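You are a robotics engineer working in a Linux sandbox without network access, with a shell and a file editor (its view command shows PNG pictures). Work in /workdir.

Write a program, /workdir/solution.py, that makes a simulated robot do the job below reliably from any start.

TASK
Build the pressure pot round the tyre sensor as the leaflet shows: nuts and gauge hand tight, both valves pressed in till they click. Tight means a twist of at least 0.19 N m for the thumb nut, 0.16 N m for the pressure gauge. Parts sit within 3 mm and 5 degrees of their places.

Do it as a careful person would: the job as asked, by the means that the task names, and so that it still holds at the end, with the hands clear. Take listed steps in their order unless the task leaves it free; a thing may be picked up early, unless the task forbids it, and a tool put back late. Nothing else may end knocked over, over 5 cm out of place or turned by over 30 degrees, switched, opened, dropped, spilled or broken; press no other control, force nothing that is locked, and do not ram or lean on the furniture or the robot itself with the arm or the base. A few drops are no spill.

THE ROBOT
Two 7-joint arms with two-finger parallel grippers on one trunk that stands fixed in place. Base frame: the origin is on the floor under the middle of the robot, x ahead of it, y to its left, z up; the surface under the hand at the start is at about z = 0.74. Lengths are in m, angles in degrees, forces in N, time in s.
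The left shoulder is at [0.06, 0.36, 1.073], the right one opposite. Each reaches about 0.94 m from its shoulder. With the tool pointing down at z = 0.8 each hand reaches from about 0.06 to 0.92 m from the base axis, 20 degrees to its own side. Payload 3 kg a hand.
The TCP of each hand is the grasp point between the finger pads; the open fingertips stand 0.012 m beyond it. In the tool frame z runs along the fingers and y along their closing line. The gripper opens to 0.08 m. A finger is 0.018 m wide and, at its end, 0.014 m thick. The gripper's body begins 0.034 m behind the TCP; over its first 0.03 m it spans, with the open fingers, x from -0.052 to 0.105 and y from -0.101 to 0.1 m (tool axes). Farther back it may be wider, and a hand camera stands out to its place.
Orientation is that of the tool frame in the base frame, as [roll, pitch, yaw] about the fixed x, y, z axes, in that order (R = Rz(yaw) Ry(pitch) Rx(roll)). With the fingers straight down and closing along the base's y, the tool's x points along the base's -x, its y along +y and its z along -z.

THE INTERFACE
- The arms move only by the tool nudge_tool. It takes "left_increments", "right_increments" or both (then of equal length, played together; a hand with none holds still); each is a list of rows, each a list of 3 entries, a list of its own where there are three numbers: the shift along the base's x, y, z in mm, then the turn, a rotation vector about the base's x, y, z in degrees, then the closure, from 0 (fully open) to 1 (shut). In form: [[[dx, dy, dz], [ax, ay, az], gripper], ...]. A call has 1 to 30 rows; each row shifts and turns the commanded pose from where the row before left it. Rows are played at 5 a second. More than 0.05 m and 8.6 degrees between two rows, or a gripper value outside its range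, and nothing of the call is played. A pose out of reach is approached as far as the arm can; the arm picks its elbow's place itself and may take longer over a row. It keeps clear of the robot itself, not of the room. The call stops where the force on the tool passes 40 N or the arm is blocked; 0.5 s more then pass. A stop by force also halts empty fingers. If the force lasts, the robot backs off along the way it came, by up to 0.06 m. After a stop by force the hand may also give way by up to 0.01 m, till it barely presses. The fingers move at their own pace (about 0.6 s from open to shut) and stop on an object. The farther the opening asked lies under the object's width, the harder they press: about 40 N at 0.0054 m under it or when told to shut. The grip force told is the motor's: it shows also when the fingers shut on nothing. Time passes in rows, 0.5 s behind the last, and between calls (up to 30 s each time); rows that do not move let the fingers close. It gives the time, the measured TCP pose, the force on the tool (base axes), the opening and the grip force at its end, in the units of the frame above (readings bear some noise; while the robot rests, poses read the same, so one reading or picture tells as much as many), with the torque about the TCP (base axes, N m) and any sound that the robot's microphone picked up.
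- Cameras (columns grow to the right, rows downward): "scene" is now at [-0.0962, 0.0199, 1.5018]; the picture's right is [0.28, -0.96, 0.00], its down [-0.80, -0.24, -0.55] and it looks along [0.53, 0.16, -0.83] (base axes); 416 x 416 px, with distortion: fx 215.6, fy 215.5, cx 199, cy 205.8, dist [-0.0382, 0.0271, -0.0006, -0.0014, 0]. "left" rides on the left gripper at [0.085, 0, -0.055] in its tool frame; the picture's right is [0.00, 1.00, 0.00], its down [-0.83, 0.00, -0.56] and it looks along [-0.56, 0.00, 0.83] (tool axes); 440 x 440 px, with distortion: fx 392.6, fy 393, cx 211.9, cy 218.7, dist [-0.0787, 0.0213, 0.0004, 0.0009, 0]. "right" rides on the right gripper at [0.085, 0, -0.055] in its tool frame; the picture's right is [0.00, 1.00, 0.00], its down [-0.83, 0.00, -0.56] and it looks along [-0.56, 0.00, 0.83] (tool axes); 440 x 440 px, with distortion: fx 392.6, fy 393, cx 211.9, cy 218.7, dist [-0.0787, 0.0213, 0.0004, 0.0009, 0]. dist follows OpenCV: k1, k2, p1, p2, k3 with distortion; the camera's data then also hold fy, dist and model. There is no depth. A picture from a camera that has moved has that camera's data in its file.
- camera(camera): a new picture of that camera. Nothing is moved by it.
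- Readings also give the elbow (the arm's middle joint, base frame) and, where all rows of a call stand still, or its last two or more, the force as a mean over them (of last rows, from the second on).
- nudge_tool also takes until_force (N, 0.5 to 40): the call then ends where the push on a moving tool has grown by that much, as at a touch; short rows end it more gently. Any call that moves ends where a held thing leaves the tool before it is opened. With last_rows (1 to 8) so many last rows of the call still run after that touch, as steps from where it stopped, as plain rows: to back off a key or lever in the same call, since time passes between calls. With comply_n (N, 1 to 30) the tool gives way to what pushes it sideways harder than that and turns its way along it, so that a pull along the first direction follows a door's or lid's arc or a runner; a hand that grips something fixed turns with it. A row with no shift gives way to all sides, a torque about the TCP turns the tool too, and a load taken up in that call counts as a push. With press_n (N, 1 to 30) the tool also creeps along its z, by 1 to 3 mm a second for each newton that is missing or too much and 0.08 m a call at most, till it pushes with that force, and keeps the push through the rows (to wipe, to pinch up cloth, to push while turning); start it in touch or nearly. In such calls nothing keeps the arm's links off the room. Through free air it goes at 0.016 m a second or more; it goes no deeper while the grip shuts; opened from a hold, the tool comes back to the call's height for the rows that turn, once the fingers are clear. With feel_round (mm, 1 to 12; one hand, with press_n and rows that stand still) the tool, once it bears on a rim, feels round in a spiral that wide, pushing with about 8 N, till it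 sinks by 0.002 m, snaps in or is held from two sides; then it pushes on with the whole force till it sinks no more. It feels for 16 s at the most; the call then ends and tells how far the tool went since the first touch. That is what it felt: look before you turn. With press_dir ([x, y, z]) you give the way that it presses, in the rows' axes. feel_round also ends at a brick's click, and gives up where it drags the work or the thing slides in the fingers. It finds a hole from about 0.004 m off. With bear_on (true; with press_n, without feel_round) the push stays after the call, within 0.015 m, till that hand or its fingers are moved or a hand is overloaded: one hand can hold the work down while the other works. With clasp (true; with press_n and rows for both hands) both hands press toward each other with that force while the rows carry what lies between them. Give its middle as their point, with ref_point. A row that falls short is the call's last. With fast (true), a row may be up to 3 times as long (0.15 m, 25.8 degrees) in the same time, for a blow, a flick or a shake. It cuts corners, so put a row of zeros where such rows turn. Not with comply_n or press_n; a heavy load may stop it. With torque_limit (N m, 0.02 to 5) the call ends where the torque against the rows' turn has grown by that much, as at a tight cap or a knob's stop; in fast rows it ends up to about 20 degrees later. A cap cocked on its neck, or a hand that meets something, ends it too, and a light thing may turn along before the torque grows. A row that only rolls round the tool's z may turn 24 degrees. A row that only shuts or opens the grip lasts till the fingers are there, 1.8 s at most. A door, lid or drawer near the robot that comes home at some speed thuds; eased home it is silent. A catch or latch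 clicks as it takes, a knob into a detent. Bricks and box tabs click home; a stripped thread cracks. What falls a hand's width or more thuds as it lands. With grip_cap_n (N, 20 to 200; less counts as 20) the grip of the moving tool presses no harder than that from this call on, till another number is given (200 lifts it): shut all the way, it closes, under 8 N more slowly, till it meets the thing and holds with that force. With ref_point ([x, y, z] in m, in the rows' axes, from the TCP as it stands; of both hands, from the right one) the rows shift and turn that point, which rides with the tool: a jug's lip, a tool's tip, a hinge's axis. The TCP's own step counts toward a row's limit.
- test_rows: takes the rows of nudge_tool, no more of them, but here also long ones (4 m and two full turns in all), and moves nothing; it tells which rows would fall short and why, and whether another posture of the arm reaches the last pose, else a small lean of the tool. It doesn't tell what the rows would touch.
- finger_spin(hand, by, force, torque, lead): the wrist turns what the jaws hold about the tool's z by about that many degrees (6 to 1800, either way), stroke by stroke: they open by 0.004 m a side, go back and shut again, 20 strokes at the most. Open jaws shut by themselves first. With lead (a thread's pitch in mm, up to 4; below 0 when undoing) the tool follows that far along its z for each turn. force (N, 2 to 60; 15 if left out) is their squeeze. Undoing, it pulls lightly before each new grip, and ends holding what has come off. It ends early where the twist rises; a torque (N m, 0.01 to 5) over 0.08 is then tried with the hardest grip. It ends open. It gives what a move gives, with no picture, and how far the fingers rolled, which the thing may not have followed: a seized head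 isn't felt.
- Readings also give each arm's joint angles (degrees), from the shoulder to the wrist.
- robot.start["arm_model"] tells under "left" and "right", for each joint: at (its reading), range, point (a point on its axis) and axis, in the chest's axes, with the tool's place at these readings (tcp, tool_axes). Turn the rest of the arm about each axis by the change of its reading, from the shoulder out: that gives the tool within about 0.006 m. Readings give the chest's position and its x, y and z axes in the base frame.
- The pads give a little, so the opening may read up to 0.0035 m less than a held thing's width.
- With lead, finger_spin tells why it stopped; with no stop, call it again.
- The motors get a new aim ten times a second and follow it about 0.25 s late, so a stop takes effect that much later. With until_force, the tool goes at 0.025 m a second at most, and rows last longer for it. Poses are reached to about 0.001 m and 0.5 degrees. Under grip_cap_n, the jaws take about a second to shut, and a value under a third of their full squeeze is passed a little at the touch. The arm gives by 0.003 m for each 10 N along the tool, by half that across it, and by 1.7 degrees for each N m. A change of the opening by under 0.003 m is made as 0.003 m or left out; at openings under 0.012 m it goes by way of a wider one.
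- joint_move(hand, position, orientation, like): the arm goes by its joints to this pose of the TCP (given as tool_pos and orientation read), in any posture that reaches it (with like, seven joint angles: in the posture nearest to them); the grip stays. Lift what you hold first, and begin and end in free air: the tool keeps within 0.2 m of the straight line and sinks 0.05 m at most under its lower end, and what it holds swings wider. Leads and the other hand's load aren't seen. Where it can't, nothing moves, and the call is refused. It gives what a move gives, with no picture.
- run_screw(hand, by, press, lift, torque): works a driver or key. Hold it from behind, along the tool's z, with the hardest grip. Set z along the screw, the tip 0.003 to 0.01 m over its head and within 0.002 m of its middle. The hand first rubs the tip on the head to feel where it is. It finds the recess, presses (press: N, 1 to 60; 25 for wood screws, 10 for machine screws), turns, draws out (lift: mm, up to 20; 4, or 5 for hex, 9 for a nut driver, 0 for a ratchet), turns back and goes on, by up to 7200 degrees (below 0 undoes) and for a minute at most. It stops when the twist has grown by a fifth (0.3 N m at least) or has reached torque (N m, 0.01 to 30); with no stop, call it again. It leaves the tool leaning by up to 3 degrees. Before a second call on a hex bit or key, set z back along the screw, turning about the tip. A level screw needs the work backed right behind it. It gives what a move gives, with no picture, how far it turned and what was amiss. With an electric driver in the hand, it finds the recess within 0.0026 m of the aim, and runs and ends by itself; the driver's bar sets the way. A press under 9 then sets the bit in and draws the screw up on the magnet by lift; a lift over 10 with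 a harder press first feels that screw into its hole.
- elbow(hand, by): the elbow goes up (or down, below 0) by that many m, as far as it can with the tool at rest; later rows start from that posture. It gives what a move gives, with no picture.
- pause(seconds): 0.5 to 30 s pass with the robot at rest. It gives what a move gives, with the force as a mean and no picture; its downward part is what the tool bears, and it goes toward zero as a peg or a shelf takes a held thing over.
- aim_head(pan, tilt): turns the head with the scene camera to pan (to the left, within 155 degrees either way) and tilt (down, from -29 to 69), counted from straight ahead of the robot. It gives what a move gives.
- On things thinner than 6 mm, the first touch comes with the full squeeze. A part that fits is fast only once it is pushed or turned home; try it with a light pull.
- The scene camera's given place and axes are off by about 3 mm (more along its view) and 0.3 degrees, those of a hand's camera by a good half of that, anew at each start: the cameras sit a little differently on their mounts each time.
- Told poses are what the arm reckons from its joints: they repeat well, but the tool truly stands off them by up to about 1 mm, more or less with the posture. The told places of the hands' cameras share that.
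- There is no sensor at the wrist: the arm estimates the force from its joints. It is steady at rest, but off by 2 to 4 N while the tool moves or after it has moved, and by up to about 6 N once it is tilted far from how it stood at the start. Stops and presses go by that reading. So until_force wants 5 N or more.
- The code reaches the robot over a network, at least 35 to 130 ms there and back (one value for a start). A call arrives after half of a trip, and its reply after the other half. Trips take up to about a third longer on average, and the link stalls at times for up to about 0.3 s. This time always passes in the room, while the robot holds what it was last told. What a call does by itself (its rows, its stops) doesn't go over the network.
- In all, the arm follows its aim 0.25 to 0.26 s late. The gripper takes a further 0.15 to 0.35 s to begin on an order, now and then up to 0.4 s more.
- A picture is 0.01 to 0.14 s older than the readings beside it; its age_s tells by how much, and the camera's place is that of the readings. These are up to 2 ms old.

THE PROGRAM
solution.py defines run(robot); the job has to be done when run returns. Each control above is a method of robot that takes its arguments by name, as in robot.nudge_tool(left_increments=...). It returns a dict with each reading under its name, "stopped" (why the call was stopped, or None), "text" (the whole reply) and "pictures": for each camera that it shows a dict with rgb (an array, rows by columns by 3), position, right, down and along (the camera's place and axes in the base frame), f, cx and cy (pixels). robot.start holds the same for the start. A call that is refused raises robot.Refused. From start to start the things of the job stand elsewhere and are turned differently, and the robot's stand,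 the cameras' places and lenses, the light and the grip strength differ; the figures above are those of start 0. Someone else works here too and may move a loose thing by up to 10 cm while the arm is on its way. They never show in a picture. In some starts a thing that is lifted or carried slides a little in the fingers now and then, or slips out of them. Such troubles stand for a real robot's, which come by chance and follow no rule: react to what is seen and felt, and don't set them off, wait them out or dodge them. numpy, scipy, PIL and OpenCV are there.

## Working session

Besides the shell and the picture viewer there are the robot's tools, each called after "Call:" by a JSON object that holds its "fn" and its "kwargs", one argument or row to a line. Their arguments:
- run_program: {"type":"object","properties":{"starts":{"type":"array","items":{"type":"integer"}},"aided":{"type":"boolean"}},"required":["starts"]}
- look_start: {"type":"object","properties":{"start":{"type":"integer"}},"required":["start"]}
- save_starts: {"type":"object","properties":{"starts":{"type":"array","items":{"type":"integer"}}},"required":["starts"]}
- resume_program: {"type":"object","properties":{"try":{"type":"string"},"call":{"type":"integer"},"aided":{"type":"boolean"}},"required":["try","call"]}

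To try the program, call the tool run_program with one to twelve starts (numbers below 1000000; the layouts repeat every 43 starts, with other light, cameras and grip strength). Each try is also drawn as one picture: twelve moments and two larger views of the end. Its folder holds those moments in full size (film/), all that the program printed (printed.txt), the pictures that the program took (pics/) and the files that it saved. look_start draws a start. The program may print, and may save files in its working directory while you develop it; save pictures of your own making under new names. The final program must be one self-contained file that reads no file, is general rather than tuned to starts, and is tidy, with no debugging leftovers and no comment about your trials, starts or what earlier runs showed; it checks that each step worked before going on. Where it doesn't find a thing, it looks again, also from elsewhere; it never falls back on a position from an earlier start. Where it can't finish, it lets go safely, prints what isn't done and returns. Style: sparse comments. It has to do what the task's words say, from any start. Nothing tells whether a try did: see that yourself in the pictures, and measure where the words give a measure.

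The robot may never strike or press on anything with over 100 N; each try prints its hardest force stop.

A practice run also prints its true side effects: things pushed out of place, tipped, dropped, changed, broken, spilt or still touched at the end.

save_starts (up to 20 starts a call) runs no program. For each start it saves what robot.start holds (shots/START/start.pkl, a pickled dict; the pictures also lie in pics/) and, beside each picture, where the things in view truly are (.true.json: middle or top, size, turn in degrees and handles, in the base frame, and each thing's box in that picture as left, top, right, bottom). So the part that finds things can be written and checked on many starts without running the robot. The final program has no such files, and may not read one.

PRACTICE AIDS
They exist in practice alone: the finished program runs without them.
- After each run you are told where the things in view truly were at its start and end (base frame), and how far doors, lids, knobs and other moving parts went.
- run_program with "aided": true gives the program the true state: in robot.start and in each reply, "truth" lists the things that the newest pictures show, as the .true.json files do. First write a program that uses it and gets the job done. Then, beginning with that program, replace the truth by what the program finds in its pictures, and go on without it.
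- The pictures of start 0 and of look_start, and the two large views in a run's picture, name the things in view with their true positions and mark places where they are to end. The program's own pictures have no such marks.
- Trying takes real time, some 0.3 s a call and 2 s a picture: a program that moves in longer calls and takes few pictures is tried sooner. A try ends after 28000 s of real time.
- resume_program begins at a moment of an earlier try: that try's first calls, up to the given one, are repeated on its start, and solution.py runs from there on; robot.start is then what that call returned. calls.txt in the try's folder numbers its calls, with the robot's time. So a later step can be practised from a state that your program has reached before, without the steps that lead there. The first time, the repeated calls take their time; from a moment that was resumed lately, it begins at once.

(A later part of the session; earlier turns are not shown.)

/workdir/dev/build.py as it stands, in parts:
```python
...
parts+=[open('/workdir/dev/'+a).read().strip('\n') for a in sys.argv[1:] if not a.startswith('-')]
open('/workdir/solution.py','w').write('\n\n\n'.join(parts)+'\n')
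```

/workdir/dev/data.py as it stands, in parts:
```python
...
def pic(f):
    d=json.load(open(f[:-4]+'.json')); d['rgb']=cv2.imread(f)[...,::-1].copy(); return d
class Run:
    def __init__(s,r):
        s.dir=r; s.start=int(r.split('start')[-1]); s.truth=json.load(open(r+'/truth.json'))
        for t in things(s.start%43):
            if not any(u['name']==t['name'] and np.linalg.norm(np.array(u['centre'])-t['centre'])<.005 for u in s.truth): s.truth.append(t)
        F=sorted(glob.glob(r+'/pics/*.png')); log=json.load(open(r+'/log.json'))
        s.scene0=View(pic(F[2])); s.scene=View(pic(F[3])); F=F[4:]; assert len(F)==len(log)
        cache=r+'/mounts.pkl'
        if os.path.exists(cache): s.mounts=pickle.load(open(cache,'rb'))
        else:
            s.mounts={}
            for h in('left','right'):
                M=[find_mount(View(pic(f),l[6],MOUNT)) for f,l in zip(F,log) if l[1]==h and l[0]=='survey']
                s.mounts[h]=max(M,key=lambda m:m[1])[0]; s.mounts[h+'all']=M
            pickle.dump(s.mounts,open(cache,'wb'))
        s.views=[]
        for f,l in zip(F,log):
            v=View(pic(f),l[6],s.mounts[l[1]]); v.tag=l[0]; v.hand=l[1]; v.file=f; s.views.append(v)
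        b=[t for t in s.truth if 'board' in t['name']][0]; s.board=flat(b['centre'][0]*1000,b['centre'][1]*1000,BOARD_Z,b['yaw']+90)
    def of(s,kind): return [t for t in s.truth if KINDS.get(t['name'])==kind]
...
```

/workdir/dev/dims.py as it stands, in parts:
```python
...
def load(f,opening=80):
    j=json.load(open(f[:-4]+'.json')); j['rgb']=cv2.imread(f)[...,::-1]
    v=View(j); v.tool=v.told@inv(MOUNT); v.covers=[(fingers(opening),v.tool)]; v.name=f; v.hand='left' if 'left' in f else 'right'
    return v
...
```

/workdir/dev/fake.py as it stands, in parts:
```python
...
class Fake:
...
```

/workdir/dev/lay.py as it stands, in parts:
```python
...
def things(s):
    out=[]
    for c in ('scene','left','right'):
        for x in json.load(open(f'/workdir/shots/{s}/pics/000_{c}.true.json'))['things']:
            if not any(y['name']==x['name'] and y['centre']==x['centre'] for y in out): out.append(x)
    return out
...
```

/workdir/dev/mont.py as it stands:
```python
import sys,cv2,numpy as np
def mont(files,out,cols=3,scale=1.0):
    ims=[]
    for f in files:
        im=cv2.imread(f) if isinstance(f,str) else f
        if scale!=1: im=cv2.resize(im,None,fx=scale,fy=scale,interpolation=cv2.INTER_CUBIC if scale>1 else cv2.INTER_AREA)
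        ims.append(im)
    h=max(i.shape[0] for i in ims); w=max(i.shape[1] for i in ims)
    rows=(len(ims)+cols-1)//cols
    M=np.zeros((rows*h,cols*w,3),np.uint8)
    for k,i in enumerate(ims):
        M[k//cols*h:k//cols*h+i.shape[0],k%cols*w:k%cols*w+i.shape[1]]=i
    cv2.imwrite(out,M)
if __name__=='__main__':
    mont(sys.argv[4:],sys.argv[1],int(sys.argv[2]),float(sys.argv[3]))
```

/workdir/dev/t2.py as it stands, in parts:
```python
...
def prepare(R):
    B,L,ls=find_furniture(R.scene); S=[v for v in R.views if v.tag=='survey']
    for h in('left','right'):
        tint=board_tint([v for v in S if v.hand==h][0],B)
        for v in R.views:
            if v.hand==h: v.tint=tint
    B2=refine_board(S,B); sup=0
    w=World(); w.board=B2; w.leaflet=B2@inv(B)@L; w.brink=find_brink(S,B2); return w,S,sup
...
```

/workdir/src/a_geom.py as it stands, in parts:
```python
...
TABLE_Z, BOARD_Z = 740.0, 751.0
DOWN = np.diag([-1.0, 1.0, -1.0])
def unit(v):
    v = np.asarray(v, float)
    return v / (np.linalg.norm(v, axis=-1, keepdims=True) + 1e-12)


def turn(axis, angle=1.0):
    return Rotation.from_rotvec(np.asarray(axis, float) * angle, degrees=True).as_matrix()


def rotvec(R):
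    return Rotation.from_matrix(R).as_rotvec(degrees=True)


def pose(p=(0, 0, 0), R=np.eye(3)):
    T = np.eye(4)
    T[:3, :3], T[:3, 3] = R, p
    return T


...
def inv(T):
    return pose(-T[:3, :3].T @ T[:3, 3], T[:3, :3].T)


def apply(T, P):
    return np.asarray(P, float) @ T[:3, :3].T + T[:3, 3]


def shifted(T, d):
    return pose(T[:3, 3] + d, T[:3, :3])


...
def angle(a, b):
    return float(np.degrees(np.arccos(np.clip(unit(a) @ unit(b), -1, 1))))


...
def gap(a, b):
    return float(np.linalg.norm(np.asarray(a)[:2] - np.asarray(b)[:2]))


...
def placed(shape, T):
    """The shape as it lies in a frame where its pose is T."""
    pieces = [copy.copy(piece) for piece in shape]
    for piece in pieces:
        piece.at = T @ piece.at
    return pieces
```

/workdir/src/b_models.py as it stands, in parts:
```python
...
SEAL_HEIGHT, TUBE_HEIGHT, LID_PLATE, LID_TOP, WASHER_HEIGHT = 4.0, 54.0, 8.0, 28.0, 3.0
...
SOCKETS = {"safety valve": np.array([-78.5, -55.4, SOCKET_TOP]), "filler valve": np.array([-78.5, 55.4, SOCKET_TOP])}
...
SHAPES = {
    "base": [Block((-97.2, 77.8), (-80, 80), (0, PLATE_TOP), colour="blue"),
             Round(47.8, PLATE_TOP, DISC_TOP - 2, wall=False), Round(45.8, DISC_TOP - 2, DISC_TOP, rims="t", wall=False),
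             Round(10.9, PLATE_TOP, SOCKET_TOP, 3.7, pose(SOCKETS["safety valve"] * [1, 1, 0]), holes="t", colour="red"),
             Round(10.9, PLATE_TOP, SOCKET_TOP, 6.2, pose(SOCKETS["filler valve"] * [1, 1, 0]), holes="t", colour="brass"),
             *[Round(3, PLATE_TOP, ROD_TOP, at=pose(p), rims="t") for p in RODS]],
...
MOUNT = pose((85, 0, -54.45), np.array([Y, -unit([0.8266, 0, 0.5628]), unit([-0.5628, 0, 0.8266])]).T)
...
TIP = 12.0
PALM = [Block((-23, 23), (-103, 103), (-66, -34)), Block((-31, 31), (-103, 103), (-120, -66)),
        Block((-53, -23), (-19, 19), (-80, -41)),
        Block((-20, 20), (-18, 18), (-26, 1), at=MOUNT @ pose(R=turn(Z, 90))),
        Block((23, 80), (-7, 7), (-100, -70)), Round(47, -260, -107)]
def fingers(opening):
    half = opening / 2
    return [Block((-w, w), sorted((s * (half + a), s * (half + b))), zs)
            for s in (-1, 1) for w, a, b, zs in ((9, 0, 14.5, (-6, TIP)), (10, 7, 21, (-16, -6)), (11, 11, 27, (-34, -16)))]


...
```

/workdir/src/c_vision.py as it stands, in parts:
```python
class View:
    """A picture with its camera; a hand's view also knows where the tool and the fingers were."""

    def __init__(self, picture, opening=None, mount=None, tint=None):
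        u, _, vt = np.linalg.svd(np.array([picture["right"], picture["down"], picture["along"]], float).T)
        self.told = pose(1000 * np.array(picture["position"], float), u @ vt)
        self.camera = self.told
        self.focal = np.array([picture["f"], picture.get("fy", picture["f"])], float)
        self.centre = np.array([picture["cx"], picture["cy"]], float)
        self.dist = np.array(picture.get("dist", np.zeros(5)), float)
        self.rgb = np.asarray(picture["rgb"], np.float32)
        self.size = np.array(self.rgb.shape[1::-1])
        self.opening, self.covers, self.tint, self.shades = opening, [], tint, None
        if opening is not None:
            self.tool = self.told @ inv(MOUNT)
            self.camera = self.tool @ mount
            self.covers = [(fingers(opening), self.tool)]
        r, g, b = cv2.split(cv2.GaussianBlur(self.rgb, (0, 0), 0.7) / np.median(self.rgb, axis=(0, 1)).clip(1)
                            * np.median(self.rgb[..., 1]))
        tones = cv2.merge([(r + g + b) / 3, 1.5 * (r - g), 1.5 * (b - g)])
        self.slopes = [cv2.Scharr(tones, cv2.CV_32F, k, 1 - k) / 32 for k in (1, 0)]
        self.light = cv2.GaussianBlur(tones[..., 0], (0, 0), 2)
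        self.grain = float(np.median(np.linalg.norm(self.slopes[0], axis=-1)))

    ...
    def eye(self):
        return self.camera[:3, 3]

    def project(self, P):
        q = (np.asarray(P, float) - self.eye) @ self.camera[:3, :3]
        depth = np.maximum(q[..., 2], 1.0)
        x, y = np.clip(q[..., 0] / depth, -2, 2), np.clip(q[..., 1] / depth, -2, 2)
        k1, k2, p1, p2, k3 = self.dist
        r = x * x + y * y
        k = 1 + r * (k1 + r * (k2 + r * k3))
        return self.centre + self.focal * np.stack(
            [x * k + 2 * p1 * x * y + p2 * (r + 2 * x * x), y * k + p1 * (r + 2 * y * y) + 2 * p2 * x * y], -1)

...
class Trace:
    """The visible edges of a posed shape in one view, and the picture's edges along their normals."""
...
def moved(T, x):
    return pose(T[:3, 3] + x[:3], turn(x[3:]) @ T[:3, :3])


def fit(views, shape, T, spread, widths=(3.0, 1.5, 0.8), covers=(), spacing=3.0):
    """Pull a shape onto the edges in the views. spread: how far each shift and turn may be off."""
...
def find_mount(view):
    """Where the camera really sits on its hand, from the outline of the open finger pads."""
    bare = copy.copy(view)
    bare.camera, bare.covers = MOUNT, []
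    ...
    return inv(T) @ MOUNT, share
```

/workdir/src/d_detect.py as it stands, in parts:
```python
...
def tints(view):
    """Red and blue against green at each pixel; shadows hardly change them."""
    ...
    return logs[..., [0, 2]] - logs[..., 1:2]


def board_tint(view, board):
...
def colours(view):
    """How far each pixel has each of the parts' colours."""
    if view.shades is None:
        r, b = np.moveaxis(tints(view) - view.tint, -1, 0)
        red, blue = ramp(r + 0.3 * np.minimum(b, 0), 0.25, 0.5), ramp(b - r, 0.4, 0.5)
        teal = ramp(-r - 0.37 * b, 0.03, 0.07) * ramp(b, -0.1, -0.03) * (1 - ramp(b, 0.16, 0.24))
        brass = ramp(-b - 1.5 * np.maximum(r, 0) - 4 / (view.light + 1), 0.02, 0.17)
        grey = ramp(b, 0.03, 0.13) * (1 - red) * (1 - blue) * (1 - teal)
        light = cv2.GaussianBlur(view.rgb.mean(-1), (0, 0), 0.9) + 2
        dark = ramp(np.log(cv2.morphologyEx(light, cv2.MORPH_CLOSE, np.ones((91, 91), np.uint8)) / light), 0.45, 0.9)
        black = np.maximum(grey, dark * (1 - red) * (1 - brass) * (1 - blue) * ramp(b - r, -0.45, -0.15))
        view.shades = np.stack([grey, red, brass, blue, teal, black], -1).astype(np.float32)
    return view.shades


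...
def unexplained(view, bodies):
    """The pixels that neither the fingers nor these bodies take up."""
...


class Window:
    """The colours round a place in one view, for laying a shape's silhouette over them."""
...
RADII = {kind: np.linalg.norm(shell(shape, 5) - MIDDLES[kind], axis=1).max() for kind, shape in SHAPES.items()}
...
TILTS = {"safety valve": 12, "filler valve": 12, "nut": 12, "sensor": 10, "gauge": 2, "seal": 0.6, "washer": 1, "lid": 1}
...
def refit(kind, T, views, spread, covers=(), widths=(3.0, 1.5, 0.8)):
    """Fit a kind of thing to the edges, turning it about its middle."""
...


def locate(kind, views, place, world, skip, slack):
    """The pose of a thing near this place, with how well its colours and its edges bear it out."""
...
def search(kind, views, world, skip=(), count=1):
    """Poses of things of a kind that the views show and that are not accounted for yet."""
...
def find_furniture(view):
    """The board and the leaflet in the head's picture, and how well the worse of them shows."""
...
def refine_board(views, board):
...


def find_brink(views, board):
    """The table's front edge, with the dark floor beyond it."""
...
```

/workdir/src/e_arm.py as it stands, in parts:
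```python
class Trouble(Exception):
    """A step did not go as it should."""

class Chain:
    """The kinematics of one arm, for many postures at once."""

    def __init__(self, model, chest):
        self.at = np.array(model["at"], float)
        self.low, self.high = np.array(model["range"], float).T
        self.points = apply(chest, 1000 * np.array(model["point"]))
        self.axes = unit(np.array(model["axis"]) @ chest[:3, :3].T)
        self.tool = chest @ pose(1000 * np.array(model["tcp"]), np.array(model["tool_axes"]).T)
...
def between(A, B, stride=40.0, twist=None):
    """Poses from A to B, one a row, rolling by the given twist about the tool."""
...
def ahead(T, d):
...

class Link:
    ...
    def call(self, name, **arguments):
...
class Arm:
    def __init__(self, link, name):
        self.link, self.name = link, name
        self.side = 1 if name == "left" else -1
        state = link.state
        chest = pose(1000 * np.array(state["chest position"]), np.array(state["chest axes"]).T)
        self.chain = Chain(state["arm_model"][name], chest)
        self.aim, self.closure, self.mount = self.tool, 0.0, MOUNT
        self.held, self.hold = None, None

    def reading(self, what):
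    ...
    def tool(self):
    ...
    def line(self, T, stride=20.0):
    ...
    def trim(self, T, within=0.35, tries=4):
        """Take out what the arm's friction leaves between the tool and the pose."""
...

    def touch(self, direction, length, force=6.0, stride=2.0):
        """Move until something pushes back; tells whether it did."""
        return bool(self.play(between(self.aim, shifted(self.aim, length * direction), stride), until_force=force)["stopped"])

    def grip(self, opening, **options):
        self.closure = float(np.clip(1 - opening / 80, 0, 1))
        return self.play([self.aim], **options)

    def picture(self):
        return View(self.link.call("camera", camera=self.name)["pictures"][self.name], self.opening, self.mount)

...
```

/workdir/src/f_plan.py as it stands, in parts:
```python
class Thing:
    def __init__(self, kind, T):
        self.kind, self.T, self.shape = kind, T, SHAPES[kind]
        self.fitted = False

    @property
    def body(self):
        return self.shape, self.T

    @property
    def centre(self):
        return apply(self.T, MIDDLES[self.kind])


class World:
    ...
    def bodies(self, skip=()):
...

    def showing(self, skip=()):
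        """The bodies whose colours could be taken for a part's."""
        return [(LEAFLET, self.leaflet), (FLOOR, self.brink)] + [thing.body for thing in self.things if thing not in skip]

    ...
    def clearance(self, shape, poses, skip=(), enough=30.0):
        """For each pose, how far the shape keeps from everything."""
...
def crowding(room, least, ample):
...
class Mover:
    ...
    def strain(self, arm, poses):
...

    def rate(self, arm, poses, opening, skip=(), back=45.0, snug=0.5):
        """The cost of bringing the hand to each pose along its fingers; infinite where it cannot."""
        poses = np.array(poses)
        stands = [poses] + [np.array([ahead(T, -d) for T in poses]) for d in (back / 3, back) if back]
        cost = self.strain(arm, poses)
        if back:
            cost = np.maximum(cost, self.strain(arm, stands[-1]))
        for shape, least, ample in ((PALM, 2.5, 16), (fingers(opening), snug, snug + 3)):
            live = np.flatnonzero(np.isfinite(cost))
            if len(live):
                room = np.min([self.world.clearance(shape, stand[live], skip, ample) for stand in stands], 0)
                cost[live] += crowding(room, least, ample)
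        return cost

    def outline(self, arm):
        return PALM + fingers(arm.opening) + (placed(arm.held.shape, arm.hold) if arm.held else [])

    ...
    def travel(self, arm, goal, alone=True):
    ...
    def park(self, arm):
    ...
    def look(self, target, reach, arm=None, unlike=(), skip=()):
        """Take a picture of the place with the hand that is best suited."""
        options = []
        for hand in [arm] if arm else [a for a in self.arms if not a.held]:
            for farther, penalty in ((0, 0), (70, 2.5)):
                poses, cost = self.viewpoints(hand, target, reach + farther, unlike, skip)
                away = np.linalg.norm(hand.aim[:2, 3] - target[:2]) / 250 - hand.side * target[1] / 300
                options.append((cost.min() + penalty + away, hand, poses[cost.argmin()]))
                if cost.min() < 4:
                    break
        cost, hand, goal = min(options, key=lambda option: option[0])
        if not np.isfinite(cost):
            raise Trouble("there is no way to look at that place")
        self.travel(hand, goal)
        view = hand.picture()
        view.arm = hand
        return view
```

```bash
cd /workdir
python3 - <<'E'
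s=open('src/f_plan.py').read()
s=s.replace('''        self.kind, self.T, self.shape = kind, T, SHAPES[kind]
        self.fitted = False
''','''        self.kind, self.T, self.shape = kind, T, SHAPES[kind]
        self.views, self.seat = [], None
''')
s=s.replace('''        view = hand.picture()
        view.arm = hand
        return view''','''        return hand.picture()''')
s=s.replace('''    def showing(self''','''    def all(self, kind):
        return [thing for thing in self.things if thing.kind == kind]

    def showing(self''')
open('src/f_plan.py','w').write(s)
s=open('src/e_arm.py').read()
s=s.replace("self.aim, self.closure, self.mount = self.tool, 0.0, MOUNT\n","self.aim, self.closure = self.tool, 0.0\n        self.mount, self.tint = MOUNT, None\n")
s=s.replace('''        return View(self.link.call("camera", camera=self.name)["pictures"][self.name], self.opening, self.mount)''','''        return View(self.link.call("camera", camera=self.name)["pictures"][self.name], self)''')
open('src/e_arm.py','w').write(s)
s=open('src/c_vision.py').read()
s=s.replace("def __init__(self, picture, opening=None, mount=None, tint=None):","def __init__(self, picture, arm=None):")
s=s.replace('''        self.opening, self.covers, self.tint, self.shades = opening, [], tint, None
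        if opening is not None:
            self.tool = self.told @ inv(MOUNT)
            self.camera = self.tool @ mount
            self.covers = [(fingers(opening), self.tool)]
''','''        self.arm, self.covers, self.shades = arm, [], None
        if arm:
            self.tool, self.opening = self.told @ inv(MOUNT), arm.opening
            self.camera, self.covers = self.tool @ arm.mount, [(fingers(self.opening), self.tool)]
''')
s=s.replace('''    def project(self, P):''','''    def from_tool(self):
        """The same view with the tool's frame for the world."""
        view = copy.copy(self)
        view.camera, view.covers = self.arm.mount, [(fingers(self.opening), np.eye(4))]
        return view

    def project(self, P):''')
open('src/c_vision.py','w').write(s)
s=open('src/d_detect.py').read()
s=s.replace("tints(view) - view.tint","tints(view) - view.arm.tint")
open('src/d_detect.py','w').write(s)
s=open('dev/data.py').read()
s=s.replace("class Run:","from types import SimpleNamespace as NS\nclass Run:")
s=s.replace("View(pic(f),l[6],MOUNT)","View(pic(f),NS(opening=l[6],mount=MOUNT))")
s=s.replace("        s.views=[]\n","        s.views=[]; s.arms={h:NS(opening=79.9,mount=s.mounts[h],tint=None) for h in('left','right')}\n")
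s=s.replace("View(pic(f),l[6],s.mounts[l[1]])","View(pic(f),s.arms[l[1]])")
open('dev/data.py','w').write(s)
s=open('dev/t2.py').read()
s=s.replace('''        for v in R.views:
            if v.hand==h: v.tint=tint
''','''        R.arms[h].tint=tint
''')
open('dev/t2.py','w').write(s)
E
cat > src/g_find.py <<'E'
# The parts in the order in which they are told apart, and how many there are.
COUNTS = {"base": 1, "seal": 2, "tube": 1, "lid": 1, "gauge": 1, "sensor": 1, "safety valve": 1, "filler valve": 1,
          "washer": 3, "nut": 3}
NEAR_SWEEP = [(-90, -370), (70, -370), (70, -140), (-90, -140), (-90, 90), (70, 90), (70, 310), (-90, 310)]
FAR_SWEEP = [(-150, 440), (120, 460), (170, 200), (-170, 200), (-170, -30), (170, -30), (170, -260), (-170, -260),
             (-150, -480), (120, -480)]


class Gone(Trouble):
    """A thing is not where it was last seen."""


class Finder(Mover):
    """Keeps the picture of the world true."""

    def survey(self):
        world = self.world
        for arm in self.arms:
            self.park(arm)
        for pan, tilt in ((8, 50), (0, 58), (22, 45), (-10, 45)):
            self.link.call("aim_head", pan=pan, tilt=tilt)
            world.board, world.leaflet, score = find_furniture(View(self.link.call("camera", camera="scene")["pictures"]["scene"]))
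            if score > 0.4:
                break
        else:
            raise Trouble("the parts board and the leaflet were not found")
        views = self.sweep(NEAR_SWEEP)
        for arm in self.arms:
            self.calibrate(arm, [view for view in views if view.arm is arm])
        board = refine_board(views, world.board)
        world.board, world.leaflet, world.brink = board, board @ inv(world.board) @ world.leaflet, find_brink(views, board)
        if not self.take_stock(views):
            self.take_stock(views + self.sweep(FAR_SWEEP))

    def sweep(self, places):
        views = []
        for x, y in places:
            try:
                views.append(self.look(apply(self.world.board, [x, y, 0]), 330, self.arms[y > 0]))
            except Unreachable:
                continue
        return views

    def calibrate(self, arm, views):
        mount, share = max((find_mount(view) for view in views), key=lambda found: found[1], default=(None, 0))
        if share < 0.6:
            raise Trouble(f"the {arm.name} camera does not show its fingers")
        arm.mount, arm.tint = mount, np.median([board_tint(view, self.world.board) for view in views], 0)
        for view in views:
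            view.camera = view.tool @ mount

    def take_stock(self, views):
        """Find all the loose parts anew; tells whether none is missing."""
        world = self.world
        world.things = [thing for thing in world.things if thing.seat is not None]
        for kind, count in COUNTS.items():
            wanted = count - len(world.all(kind))
            if wanted:
                least = 0.62 if kind in ("washer", "gauge") else 0.4
                world.things += [Thing(kind, T) for score, T in search(kind, views, world, count=wanted) if score > least]
        return len(world.things) == sum(COUNTS.values())

    def two_views(self, thing, arm=None):
        reach = 135 + 0.9 * RADII[thing.kind]
        first = self.look(thing.centre, reach, arm, skip=[thing])
        return [first, self.look(thing.centre, reach, first.arm, [first], [thing])]

    def measure(self, thing, arm=None):
        """Fix a thing's pose from close by, going after it if it has been moved."""
        for attempt in range(4):
            views = self.two_views(thing, arm)
            T, colour, edges = locate(thing.kind, views, thing.centre, self.world, [thing], 25)
            if colour > 0.45 and edges > (0.3 if thing.kind == "tube" else 0.42):
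                thing.T, thing.views = T, views
                return
            self.find_again(thing, attempt)
            arm = None
        raise Trouble(f"the {thing.kind} could not be made out")

    def find_again(self, thing, effort=0):
        place = np.array([*thing.centre[:2], BOARD_Z])
        for step in range(min(effort, 2), 3):
            views = self.sweep((NEAR_SWEEP, NEAR_SWEEP + FAR_SWEEP)[step - 1]) if step else [self.look(place, 350, skip=[thing])]
            found = search(thing.kind, views, self.world, [thing])
            if found and found[0][0] > (0.5 if step < 2 else 0.4):
                thing.T, thing.views = found[0][1], []
                return
        raise Trouble(f"the {thing.kind} is nowhere to be seen")

    def confirm(self, thing, view):
        """Check with a newer view that a measured thing has not stirred, and sharpen its pose."""
        free = unexplained(view, self.world.showing([thing]))
        score, there = Window(view, thing.kind, thing.centre, free, 6).best(thing.T)
        if score < 0.4 or gap(there[:3, 3], thing.T[:3, 3]) > 3.5:
            raise Gone(f"the {thing.kind} has been moved")
        tilt = min(TILTS.get(thing.kind, 0.3), 3)
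        thing.views = thing.views + [view]
        thing.T, _ = refit(thing.kind, thing.T, thing.views, [1, 1, 1, tilt, tilt, 2], self.world.bodies([thing]), (2, 1.2, 0.8))
E
cat > src/h_handle.py <<'E'
class Hold:
    """A way to grip a thing: the tool's pose in the thing's frame, and the jaws' width on it and before."""

    def __init__(self, tool, width, play, cost=0.0):
        self.tool, self.width, self.gape, self.cost = tool, width, width + play, cost

    def turned(self, R):
        other = copy.copy(self)
        other.tool = pose(R=R) @ self.tool
        return other


def leaning(point, depth, lean=0.0, roll=0.0):
    """The tool leaning about its closing line, with the point this deep between the pads."""
    return ahead(pose(point, turn(Z, roll) @ turn(Y, lean) @ DOWN), -depth)


def side_holds(height, width, leans, depths):
    return [Hold(leaning(height * Z, depth, lean), width, play, abs(lean) / 45 + depth / 8 + (14 - play) / 6)
            for lean in leans for depth in depths for play in (14, 6)]


def wall_holds(radius, height, width):
    return [Hold(leaning([0, radius, height], TIP, roll=roll), width, 12) for roll in (0, 180)]


VALVE_LEANS = (0, 20, -20, 50, 57, 63, 69, 76, 90, -50)
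ODD_LEANS = (-65, -90, 105, -105, 120, -120, 140, -140, 160, -160, 180)
HOLDS = {
    "safety valve": side_holds(30, 19.7, VALVE_LEANS, (4, 7.5)),
    "filler valve": side_holds(23.5, 17.6, VALVE_LEANS, (4, 7.5)),
    "sensor": [Hold(leaning([x, 0, 6], TIP, lean, roll), 65.8, 13, abs(lean) / 20 + abs(x) / 5)
               for x in (0, 4) for lean in (0, 12, -12) for roll in (0, 180)],
    "seal": wall_holds(52.45, 0.8, 8.1),
    "tube": wall_holds(51.45, TUBE_HEIGHT - 13, 6.1),
    "lid": [Hold(leaning([0, 0, LID_PLATE + 4], TIP, roll=roll), 32, 16) for roll in range(0, 120, 15)],
    "washer": [Hold(leaning([0, 0, -0.7], TIP), 17.6, 10)],
    "nut": [Hold(leaning([0, 0, 5], TIP), 25.2, play, (14 - play) / 6) for play in (14, 6)],
    "gauge": [Hold(leaning([0, 0, 23], TIP), 50.4, 16)],
}
# Holds that only serve to put a thing down again in a better way.
LOOSE_HOLDS = {
    "safety valve": side_holds(27, 19.7, VALVE_LEANS + ODD_LEANS, (4, 7.5)),
    "filler valve": side_holds(21, 17.6, VALVE_LEANS + ODD_LEANS, (4, 7.5)),
    "nut": side_holds(10, 25.2, (0, 12, -12, 24, -24, 36, -36, 48, -48, 62, -62, 75, -75, 90, -90, 120, -120, 150, -150, 180), (3, 6.5)),
}
SPINS = {kind: [turn(Z, a) for a in range(0, 360, step)]
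         for kind, step in (dict.fromkeys(SHAPES, 15) | {"sensor": 360, "lid": 120, "seal": 6, "tube": 6}).items()}


def levelled(thing):
    """A round thing's pose, spun about its axis so that its y lies level."""
    axis = thing.T[:3, 2]
    if len(SPINS[thing.kind]) < 4 or angle(axis, Z) < 3:
        return thing.T
    y = unit(np.cross(Z, axis + 1e-6 * X))
    return pose(thing.T[:3, 3], np.array([np.cross(y, axis), y, axis]).T)


class Plan:
    def __init__(self, cost, arm, hold, spin):
        self.cost, self.arm, self.hold, self.spin = cost, arm, hold, spin


class Handler(Finder):
    """Picks things up and puts them down."""

    def best_spin(self, arm, thing, T, hold, opening, rise=0.0):
        """The cheapest turn about its axis for holding a thing at this pose."""
        spins = SPINS[thing.kind]
        poses = np.array([T @ pose(R=R) @ hold.tool for R in spins])
        cost = self.rate(arm, poses, opening, [thing], rise) + (abs(poses[:, 2, 1]) * 12) ** 2 / 3
        return cost.min(), spins[cost.argmin()]

    def plan(self, thing, T, goal, holds, arms=None):
        """The cheapest way to take a thing from one pose to another in one grip."""
        best = Plan(np.inf, None, None, None)
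        for hold in sorted(holds, key=lambda hold: hold.cost):
            for arm in arms or self.arms:
                cost = hold.cost + (1.0 if thing.views and thing.views[0].arm is not arm else 0) - arm.side * T[1, 3] / 400 + 1.5
                if cost < best.cost:
                    taking, first = self.best_spin(arm, thing, T, hold, hold.gape)
                    if cost + taking < best.cost:
                        putting, last = self.best_spin(arm, thing, goal, hold, hold.width + 6, 25)
                        if cost + taking + putting < best.cost:
                            best = Plan(cost + taking + putting, arm, hold.turned(first), last @ first.T)
        return best

    def take(self, thing, plan):
        arm, hold = plan.arm, plan.hold
        if arm.closure:
            arm.grip(80)
        self.travel(arm, ahead(thing.T @ hold.tool, -STANDOFF))
        self.confirm(thing, arm.picture())
        goal = thing.T @ hold.tool
        arm.grip(hold.gape)
        arm.line(ahead(goal, -STANDOFF + 8))
        if arm.guarded(goal, 9):
            arm.line(ahead(arm.aim, -STANDOFF))
            raise Gone(f"the fingers met something on the way to the {thing.kind}")
        arm.trim(goal, 0.5)
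        miss = (inv(arm.tool) @ goal)[:3, 3]
        arm.grip(0)
        if not hold.width - 4.5 < arm.opening < hold.width + 2:
            self.release(arm, hold.gape)
            raise Gone(f"the fingers did not close on the {thing.kind}")
        self.world.things.remove(thing)
        arm.held, arm.hold, arm.grasp = thing, pose(miss * [1, 0, 1]) @ inv(hold.tool), hold
        arm.line(shifted(arm.aim, 30 * Z), 8)

    def release(self, arm, opening):
        """Let go and draw the hand back along its fingers."""
        arm.grip(opening)
        if arm.held:
            arm.held.T, arm.held.views = arm.tool @ arm.hold, []
            self.world.things.append(arm.held)
            arm.held = None
        arm.line(ahead(arm.aim, -14), 7)
        arm.line(ahead(arm.aim, 14 - STANDOFF))
        arm.grip(80)

    def study_grip(self, arm, view):
        """Measure how the thing really lies between the pads."""
        local, kind = view.from_tool(), arm.held.kind
        pinch = pose((0, 0, 6))
        shape = placed(SHAPES[kind], inv(pinch) @ arm.hold)
        T, share = fit([local], shape, pinch, [1, 0.15, 1, 0.5, 3, 0.5], (6, 4, 2, 1.2, 0.8), spacing=2.5)
        arm.hold = T @ inv(pinch) @ arm.hold
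        return share
E
python3 - <<'E'
s=open('/workdir/src/f_plan.py').read()
s=s.replace('class Thing:','STANDOFF = 45.0\n\n\nclass Thing:')
s=s.replace('raise Trouble("there is no way to look at that place")','raise Unreachable("there is no way to look at that place")')
i=s.index("    def rate("); j=s.index("    def outline(")
s=s[:i]+'''    def rate(self, arm, poses, opening, skip=(), rise=0.0):
        """The cost of bringing the hand to each pose along its fingers, and of lifting it from there."""
        stands = [poses] + [np.array([ahead(T, -d) for T in poses]) for d in (STANDOFF / 3, STANDOFF)]
        if rise:
            stands.append(np.array([shifted(T, rise * Z) for T in poses]))
        cost = np.where(poses[:, 2, 2] < 0.05, 0.0, np.inf)
        for stand in stands:
            for shape, least, ample in ((fingers(opening), 0.4, 3.0), (PALM, 2.5, 14)):
                live = np.flatnonzero(np.isfinite(cost))
                if len(live):
                    cost[live] = np.maximum(cost[live], crowding(self.world.clearance(shape, stand[live], skip, ample), least, ample))
        live = np.flatnonzero(np.isfinite(cost))
        if len(live):
            cost[live] += np.max([self.strain(arm, stand[live]) for stand in (stands[0], *stands[2:])], 0)
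        return cost

'''+s[j:]
open('/workdir/src/f_plan.py','w').write(s)
s=open('/workdir/src/e_arm.py').read()
s=s.replace('''class Chain:''','''class Unreachable(Trouble):
    """No posture does what is wanted."""


class Chain:''')
i=s.index("    def touch("); j=s.index("    def grip(")
s=s[:i]+'''    def guarded(self, T, force, stride=4.0):
        """Move until something pushes back; tells whether it did."""
        return bool(self.play(between(self.aim, T, stride), until_force=force)["stopped"])

'''+s[j:]
s=s.replace("self.held, self.hold = None, None","self.held, self.hold, self.grasp = None, None, None")
open('/workdir/src/e_arm.py','w').write(s)
E
cat > dev/x_dev.py <<'E'
import pickle,time,os,json
def keep(job,name):
    w=job.world; out={'arm_model':job.model,'world':(w.board,w.leaflet,w.brink),'things':[(t.kind,t.T,t.seat) for t in w.things],
      'arms':[(a.mount,a.tint,a.aim,a.closure,a.held and a.held.kind,a.hold,a.grasp and vars(a.grasp)) for a in job.arms]}
    pickle.dump(out,open(name+'.pkl','wb')); print('KEPT',name,'t',job.link.state['time_s'])
def restore(robot,cls,f):
    d=pickle.load(open(f,'rb')); robot.start.setdefault('arm_model',d['arm_model'])
    if 'time_s' not in robot.start: robot.start=dict(robot.pause(seconds=.5),arm_model=d['arm_model'])
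    job=cls(robot); job.model=d['arm_model']; w=job.world; w.board,w.leaflet,w.brink=d['world']
    for k,T,seat in d['things']: t=Thing(k,T); t.seat=seat; w.things.append(t)
    for a,(m,tint,aim,c,held,hold,g) in zip(job.arms,d['arms']):
        a.mount,a.tint,a.aim,a.closure,a.hold=m,tint,aim,c,hold; a.held=held and Thing(held,np.eye(4))
        if g: a.grasp=Hold(None,0,0); vars(a.grasp).update(g)
    return job
r1=lambda x,n=1:np.round(x,n).tolist()
def six(T): return r1(np.r_[T[:3,3],rotvec(T[:3,:3])])
def snap(name,view,bodies,half=None):
    im=cv2.resize(np.clip(view.rgb[...,::-1]*120/np.median(view.rgb),0,255).astype(np.uint8),None,fx=2,fy=2,interpolation=cv2.INTER_CUBIC)
    for k,(shape,T) in enumerate(bodies):
        for u in Trace(view,shape,T,3,[b for j,b in enumerate(bodies) if j!=k],2.5).uv: cv2.circle(im,tuple(np.round((u*2+.5)*8).astype(int)),6,(0,255,0),-1,cv2.LINE_AA,3)
    cv2.imwrite(name+'.png',im)
E
cat > dev/x_valve.py <<'E'
def run(robot):
    j=Handler(robot); j.model=robot.start['arm_model']; j.survey(); keep(j,'survey'); w=j.world
    base=w.all('base')[0]; j.measure(base); print('base',six(base.T))
    for kind,stem in(('safety valve',11.5),('filler valve',11.7)):
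        th=w.all(kind)[0]; seat=pose(SOCKETS[kind]-stem*Z); t=time.time()
        p=j.plan(th,levelled(th),base.T@seat,HOLDS[kind]); print('plan',p.cost,p.arm and p.arm.name,time.time()-t)
        j.measure(th,p.arm); th.T=levelled(th); p=j.plan(th,th.T,base.T@seat,HOLDS[kind]); print(kind,six(th.T),p.cost,p.arm.name,six(p.hold.tool),p.hold.gape)
        j.take(th,p); a=p.arm; print('open',a.opening)
        seat=seat@pose(R=p.spin)
        j.travel(a,shifted(base.T@seat@inv(a.hold),(stem+8)*Z))
        for k in range(2):
            v=a.picture(); h=a.hold; sh=j.study_grip(a,v); print('grip',sh,six(a.hold@inv(h)))
            B,sh=refit('base',base.T,[v],[2,2,1,.2,.2,1],[(th.shape,v.tool@a.hold)],(4,2,1.2,.8)); print('base',sh,six(inv(base.T)@B)); base.T=B
            snap(f'{kind[0]}{k}',v,[base.body,(th.shape,v.tool@a.hold)])
            T=shifted(base.T@seat@inv(a.hold),(stem+3)*Z); a.line(T); a.trim(T)
        keep(j,'hover'+kind[0]); F0=a.reading('force')
        for k in range(22):
            r=a.play([shifted(a.aim,-Z)]); print(k,r1(apply(inv(base.T@seat),(a.tool@a.hold)[:3,3])),r1(a.reading('force')-F0),r['stopped'],r.get('sound'),[x for x in r['text'].split('\n') if 'click' in x or 'sound' in x])
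            if r['stopped'] or 'click' in r['text'] or (a.reading('force')-F0)[2]>30: break
        j.release(a,p.hold.gape)
        j.measure(th,a); print('seated',six(inv(base.T@seat)@th.T)); th.seat=seat
        keep(j,'done'+kind[0])
E
python3 dev/build.py x_dev.py x_valve.py; python3 -c "import solution"
```

```text
(no output)
```

Call:
{"fn": "run_program", "kwargs": {
  "starts": [0],
  "aided": true
}}

```text
start 0: the program crashed; ended at 55 s after 30 calls; force stops 0; side effects: none; picture: runs/014_start0/film.png
truly, at the start (base frame, m): pot base middle [0.494, 0.126, 0.804], turned -87.0 degrees; sealed tyre sensor middle [0.353, 0.265, 0.764], turned 69.0 degrees; rubber seal middle [0.574, 0.46, 0.761], turned -87.0 degrees; pot tube middle [0.572, 0.297, 0.778], turned -20.0 degrees; rubber seal middle [0.424, 0.453, 0.761], turned -87.0 degrees; pot lid middle [0.599, -0.06, 0.773], turned -87.0 degrees; thick washer middle [0.475, -0.025, 0.76], turned -87.0 degrees; thick washer middle [0.477, -0.08, 0.76], turned -87.0 degrees; thick washer middle [0.48, -0.135, 0.76], turned -87.0 degrees; thumb nut middle [0.366, -0.184, 0.758], turned -163.0 degrees; thumb nut middle [0.47, 0.258, 0.758], turned 0.0 degrees; thumb nut middle [0.373, 0.101, 0.758], turned 101.0 degrees; pressure gauge middle [0.613, -0.199, 0.776], turned -87.0 degrees; filler valve middle [0.394, -0.035, 0.76], turned -116.0 degrees; safety valve middle [0.47, -0.178, 0.76], turned 79.0 degrees; beige parts board middle [0.503, 0.126, 0.753], turned -87.0 degrees
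truly, at the end (base frame, m): pot base middle [0.494, 0.126, 0.804], turned -87.0 degrees; sealed tyre sensor middle [0.353, 0.265, 0.764], turned 69.0 degrees; rubber seal middle [0.574, 0.46, 0.761], turned -87.0 degrees; pot tube middle [0.572, 0.297, 0.778], turned -20.0 degrees; rubber seal middle [0.424, 0.453, 0.761], turned -87.0 degrees; pot lid middle [0.599, -0.06, 0.773], turned -87.0 degrees; thick washer middle [0.475, -0.025, 0.76], turned -87.0 degrees; thick washer middle [0.48, -0.135, 0.76], turned -87.0 degrees; thumb nut middle [0.366, -0.184, 0.758], turned -163.0 degrees; thumb nut middle [0.47, 0.258, 0.758], turned 0.0 degrees; thumb nut middle [0.373, 0.101, 0.758], turned 101.0 degrees; pressure gauge middle [0.613, -0.199, 0.776], turned -87.0 degrees; filler valve middle [0.394, -0.035, 0.76], turned -116.0 degrees; safety valve middle [0.47, -0.178, 0.76], turned 79.0 degrees; beige parts board middle [0.503, 0.126, 0.753], turned -87.0 degrees; pressure pot leaflet middle [0.827, 0.058, 0.873], turned -90.0 degrees
KEPT survey t 27.3
base [503.9, 125.8, 752.1, 0.1, 0.2, 2.1]
plan 2.3987763102301622 right 0.25997233390808105
Traceback (most recent call last):
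  File "solution.py", line 1342, in run
    j.measure(th,p.arm); th.T=levelled(th); p=j.plan(th,th.T,base.T@seat,HOLDS[kind]); print(kind,six(th.T),p.cost,p.arm.name,six(p.hold.tool),p.hold.gape)
                                                                                                                   ^^^^^^^^^^
AttributeError: 'NoneType' object has no attribute 'name'
```

```bash
cd /workdir; cat >> dev/x_dev.py <<'E'
class Tape:
    def __init__(s,robot): s.r=robot; s.start=robot.start; s.Refused=robot.Refused; s.tape=[]
    def __getattr__(s,name):
        def f(**k):
            try: r=getattr(s.r,name)(**k)
            except s.Refused as e: s.tape.append((name,k,str(e))); raise
            s.tape.append((name,k,r)); return r
        return f
def taped(fn):
    def run(robot):
        if getattr(robot,'offline',0): return fn(robot)
        t=Tape(robot)
        try: fn(t)
        finally: pickle.dump((t.start,t.tape),open('tape.pkl','wb'))
    return run
E
echo "run=taped(run)" > dev/x_end.py
cat > dev/replay.py <<'E'
"replay a recorded run offline: python3 -i replay.py RUNDIR [own]  (own: use that run's solution.py)"
import pickle,sys,os,runpy,numpy as np
class End(BaseException): pass
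class Replay:
    offline=1
    class Refused(Exception): pass
    def __init__(s,d): s.start,s.tape=pickle.load(open(d+'/tape.pkl','rb')); s.k=0
    def __getattr__(s,name):
        def f(**k):
            if s.k>=len(s.tape): raise End('tape ended')
            n,a,r=s.tape[s.k]; s.k+=1
            if n!=name: raise End(f'diverged at {s.k}: {name} vs {n}')
            if isinstance(r,str): raise s.Refused(r)
            return r
        return f
def replay(d,own=False,patch=None):
    "returns (globals, frames' locals at the point where it ended)"
    d=os.path.abspath(d); g={}; f=d+'/solution.py' if own else '/workdir/solution.py'; exec(compile(open(f).read(),f,'exec'),g)
    if patch: patch(g)
    R=Replay(d); os.makedirs('/tmp/replay',exist_ok=True); os.chdir('/tmp/replay'); L={}
    try: g['run'](R)
    except BaseException as e:
        tb=e.__traceback__; print('ended:',repr(e),'at call',R.k)
        while tb: L[tb.tb_frame.f_code.co_name]=tb.tb_frame.f_locals; tb=tb.tb_next
    return g,L
E
cd dev; python3 - <<'E'
from data import *
d=pickle.load(open('../runs/014_start0/survey.pkl','rb')); 
from fake import Fake
j=Handler(Fake(0)); w=j.world; w.board,w.leaflet,w.brink=d['world']; w.things=[Thing(k,T) for k,T,_ in d['things']]
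th=w.all('safety valve')[0]; print(th.T.round(2)); 
F=sorted(glob.glob('../runs/014_start0/pics/*right.png'))[-2:]; a=NS(opening=79.9,mount=d['arms'][0][0],tint=d['arms'][0][1])
V=[View(pic(f),a) for f in F]; th.T,c,e=locate(th.kind,V,th.centre,w,[th],25); th.T=levelled(th); print(th.T.round(2),c,e)
for h in HOLDS[th.kind]:
    P=np.array([th.T@pose(R=R)@h.tool for R in SPINS[th.kind]]); k=P[:,2,2].argmin()
    print(np.round(rotvec(h.tool[:3,:3]@DOWN.T)[1]),h.gape,w.clearance(fingers(h.gape),P[k:k+1],[th]).round(1),w.clearance(PALM,P[k:k+1],[th]).round(1),end=' | ')
E
```

```text
[[ 9.7000e-01 -1.2000e-01 -2.3000e-01  4.7398e+02]
 [-1.2000e-01  5.8000e-01 -8.0000e-01 -1.6544e+02]
 [ 2.3000e-01  8.0000e-01  5.5000e-01  7.5385e+02]
 [ 0.0000e+00  0.0000e+00  0.0000e+00  1.0000e+00]]
[[-2.0000e-02  9.8000e-01 -1.9000e-01  4.7350e+02]
 [-1.1000e-01 -1.9000e-01 -9.8000e-01 -1.6049e+02]
 [-9.9000e-01  0.0000e+00  1.1000e-01  7.5673e+02]
 [ 0.0000e+00  0.0000e+00  0.0000e+00  1.0000e+00]] 0.8591815233230591 0.6295463939122645
0.0 33.7 [-9.1] [-81.5] | 0.0 25.7 [-7.1] [-81.5] | 0.0 33.7 [-8.7] [-81.1] | 0.0 25.7 [-6.7] [-81.1] | 20.0 33.7 [-2.6] [-53.8] | 20.0 25.7 [-2.6] [-53.8] | 20.0 33.7 [-1.1] [-52.3] | 20.0 25.7 [-1.1] [-52.3] | -20.0 33.7 [-2.6] [-7.6] | -20.0 25.7 [-2.6] [-7.6] | -20.0 33.7 [-1.1] [-6.1] | -20.0 25.7 [-1.1] [-6.1] | 50.0 33.7 [-2.7] [2.4] | 50.0 25.7 [-2.7] [2.4] | 50.0 33.7 [-3.3] [5.3] | 50.0 25.7 [-3.6] [5.3] | 57.0 33.7 [-2.2] [15.9] | 57.0 25.7 [-2.2] [15.9] | 57.0 33.7 [-2.6] [19.1] | 57.0 25.7 [-2.6] [19.1] | 63.0 33.7 [-1.7] [18.7] | 63.0 25.7 [-1.7] [18.7] | 63.0 33.7 [-1.7] [21.1] | 63.0 25.7 [-1.7] [21.1] | 69.0 33.7 [-1.] [18.] | 69.0 25.7 [-1.] [18.] | 69.0 33.7 [-0.8] [19.8] | 69.0 25.7 [-0.8] [19.8] | 76.0 33.7 [-0.1] [17.] | 76.0 25.7 [-0.1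] [17.] | 76.0 33.7 [0.] [18.4] | 76.0 25.7 [0.] [18.4] | 90.0 33.7 [0.1] [16.1] | 90.0 25.7 [0.1] [16.1] | 90.0 33.7 [0.8] [16.8] | 90.0 25.7 [0.8] [16.8] | -50.0 33.7 [-2.7] [14.2] | -50.0 25.7 [-2.7] [14.2] | -50.0 33.7 [-3.3] [17.7] | -50.0 25.7 [-3.6] [17.7] | 
```

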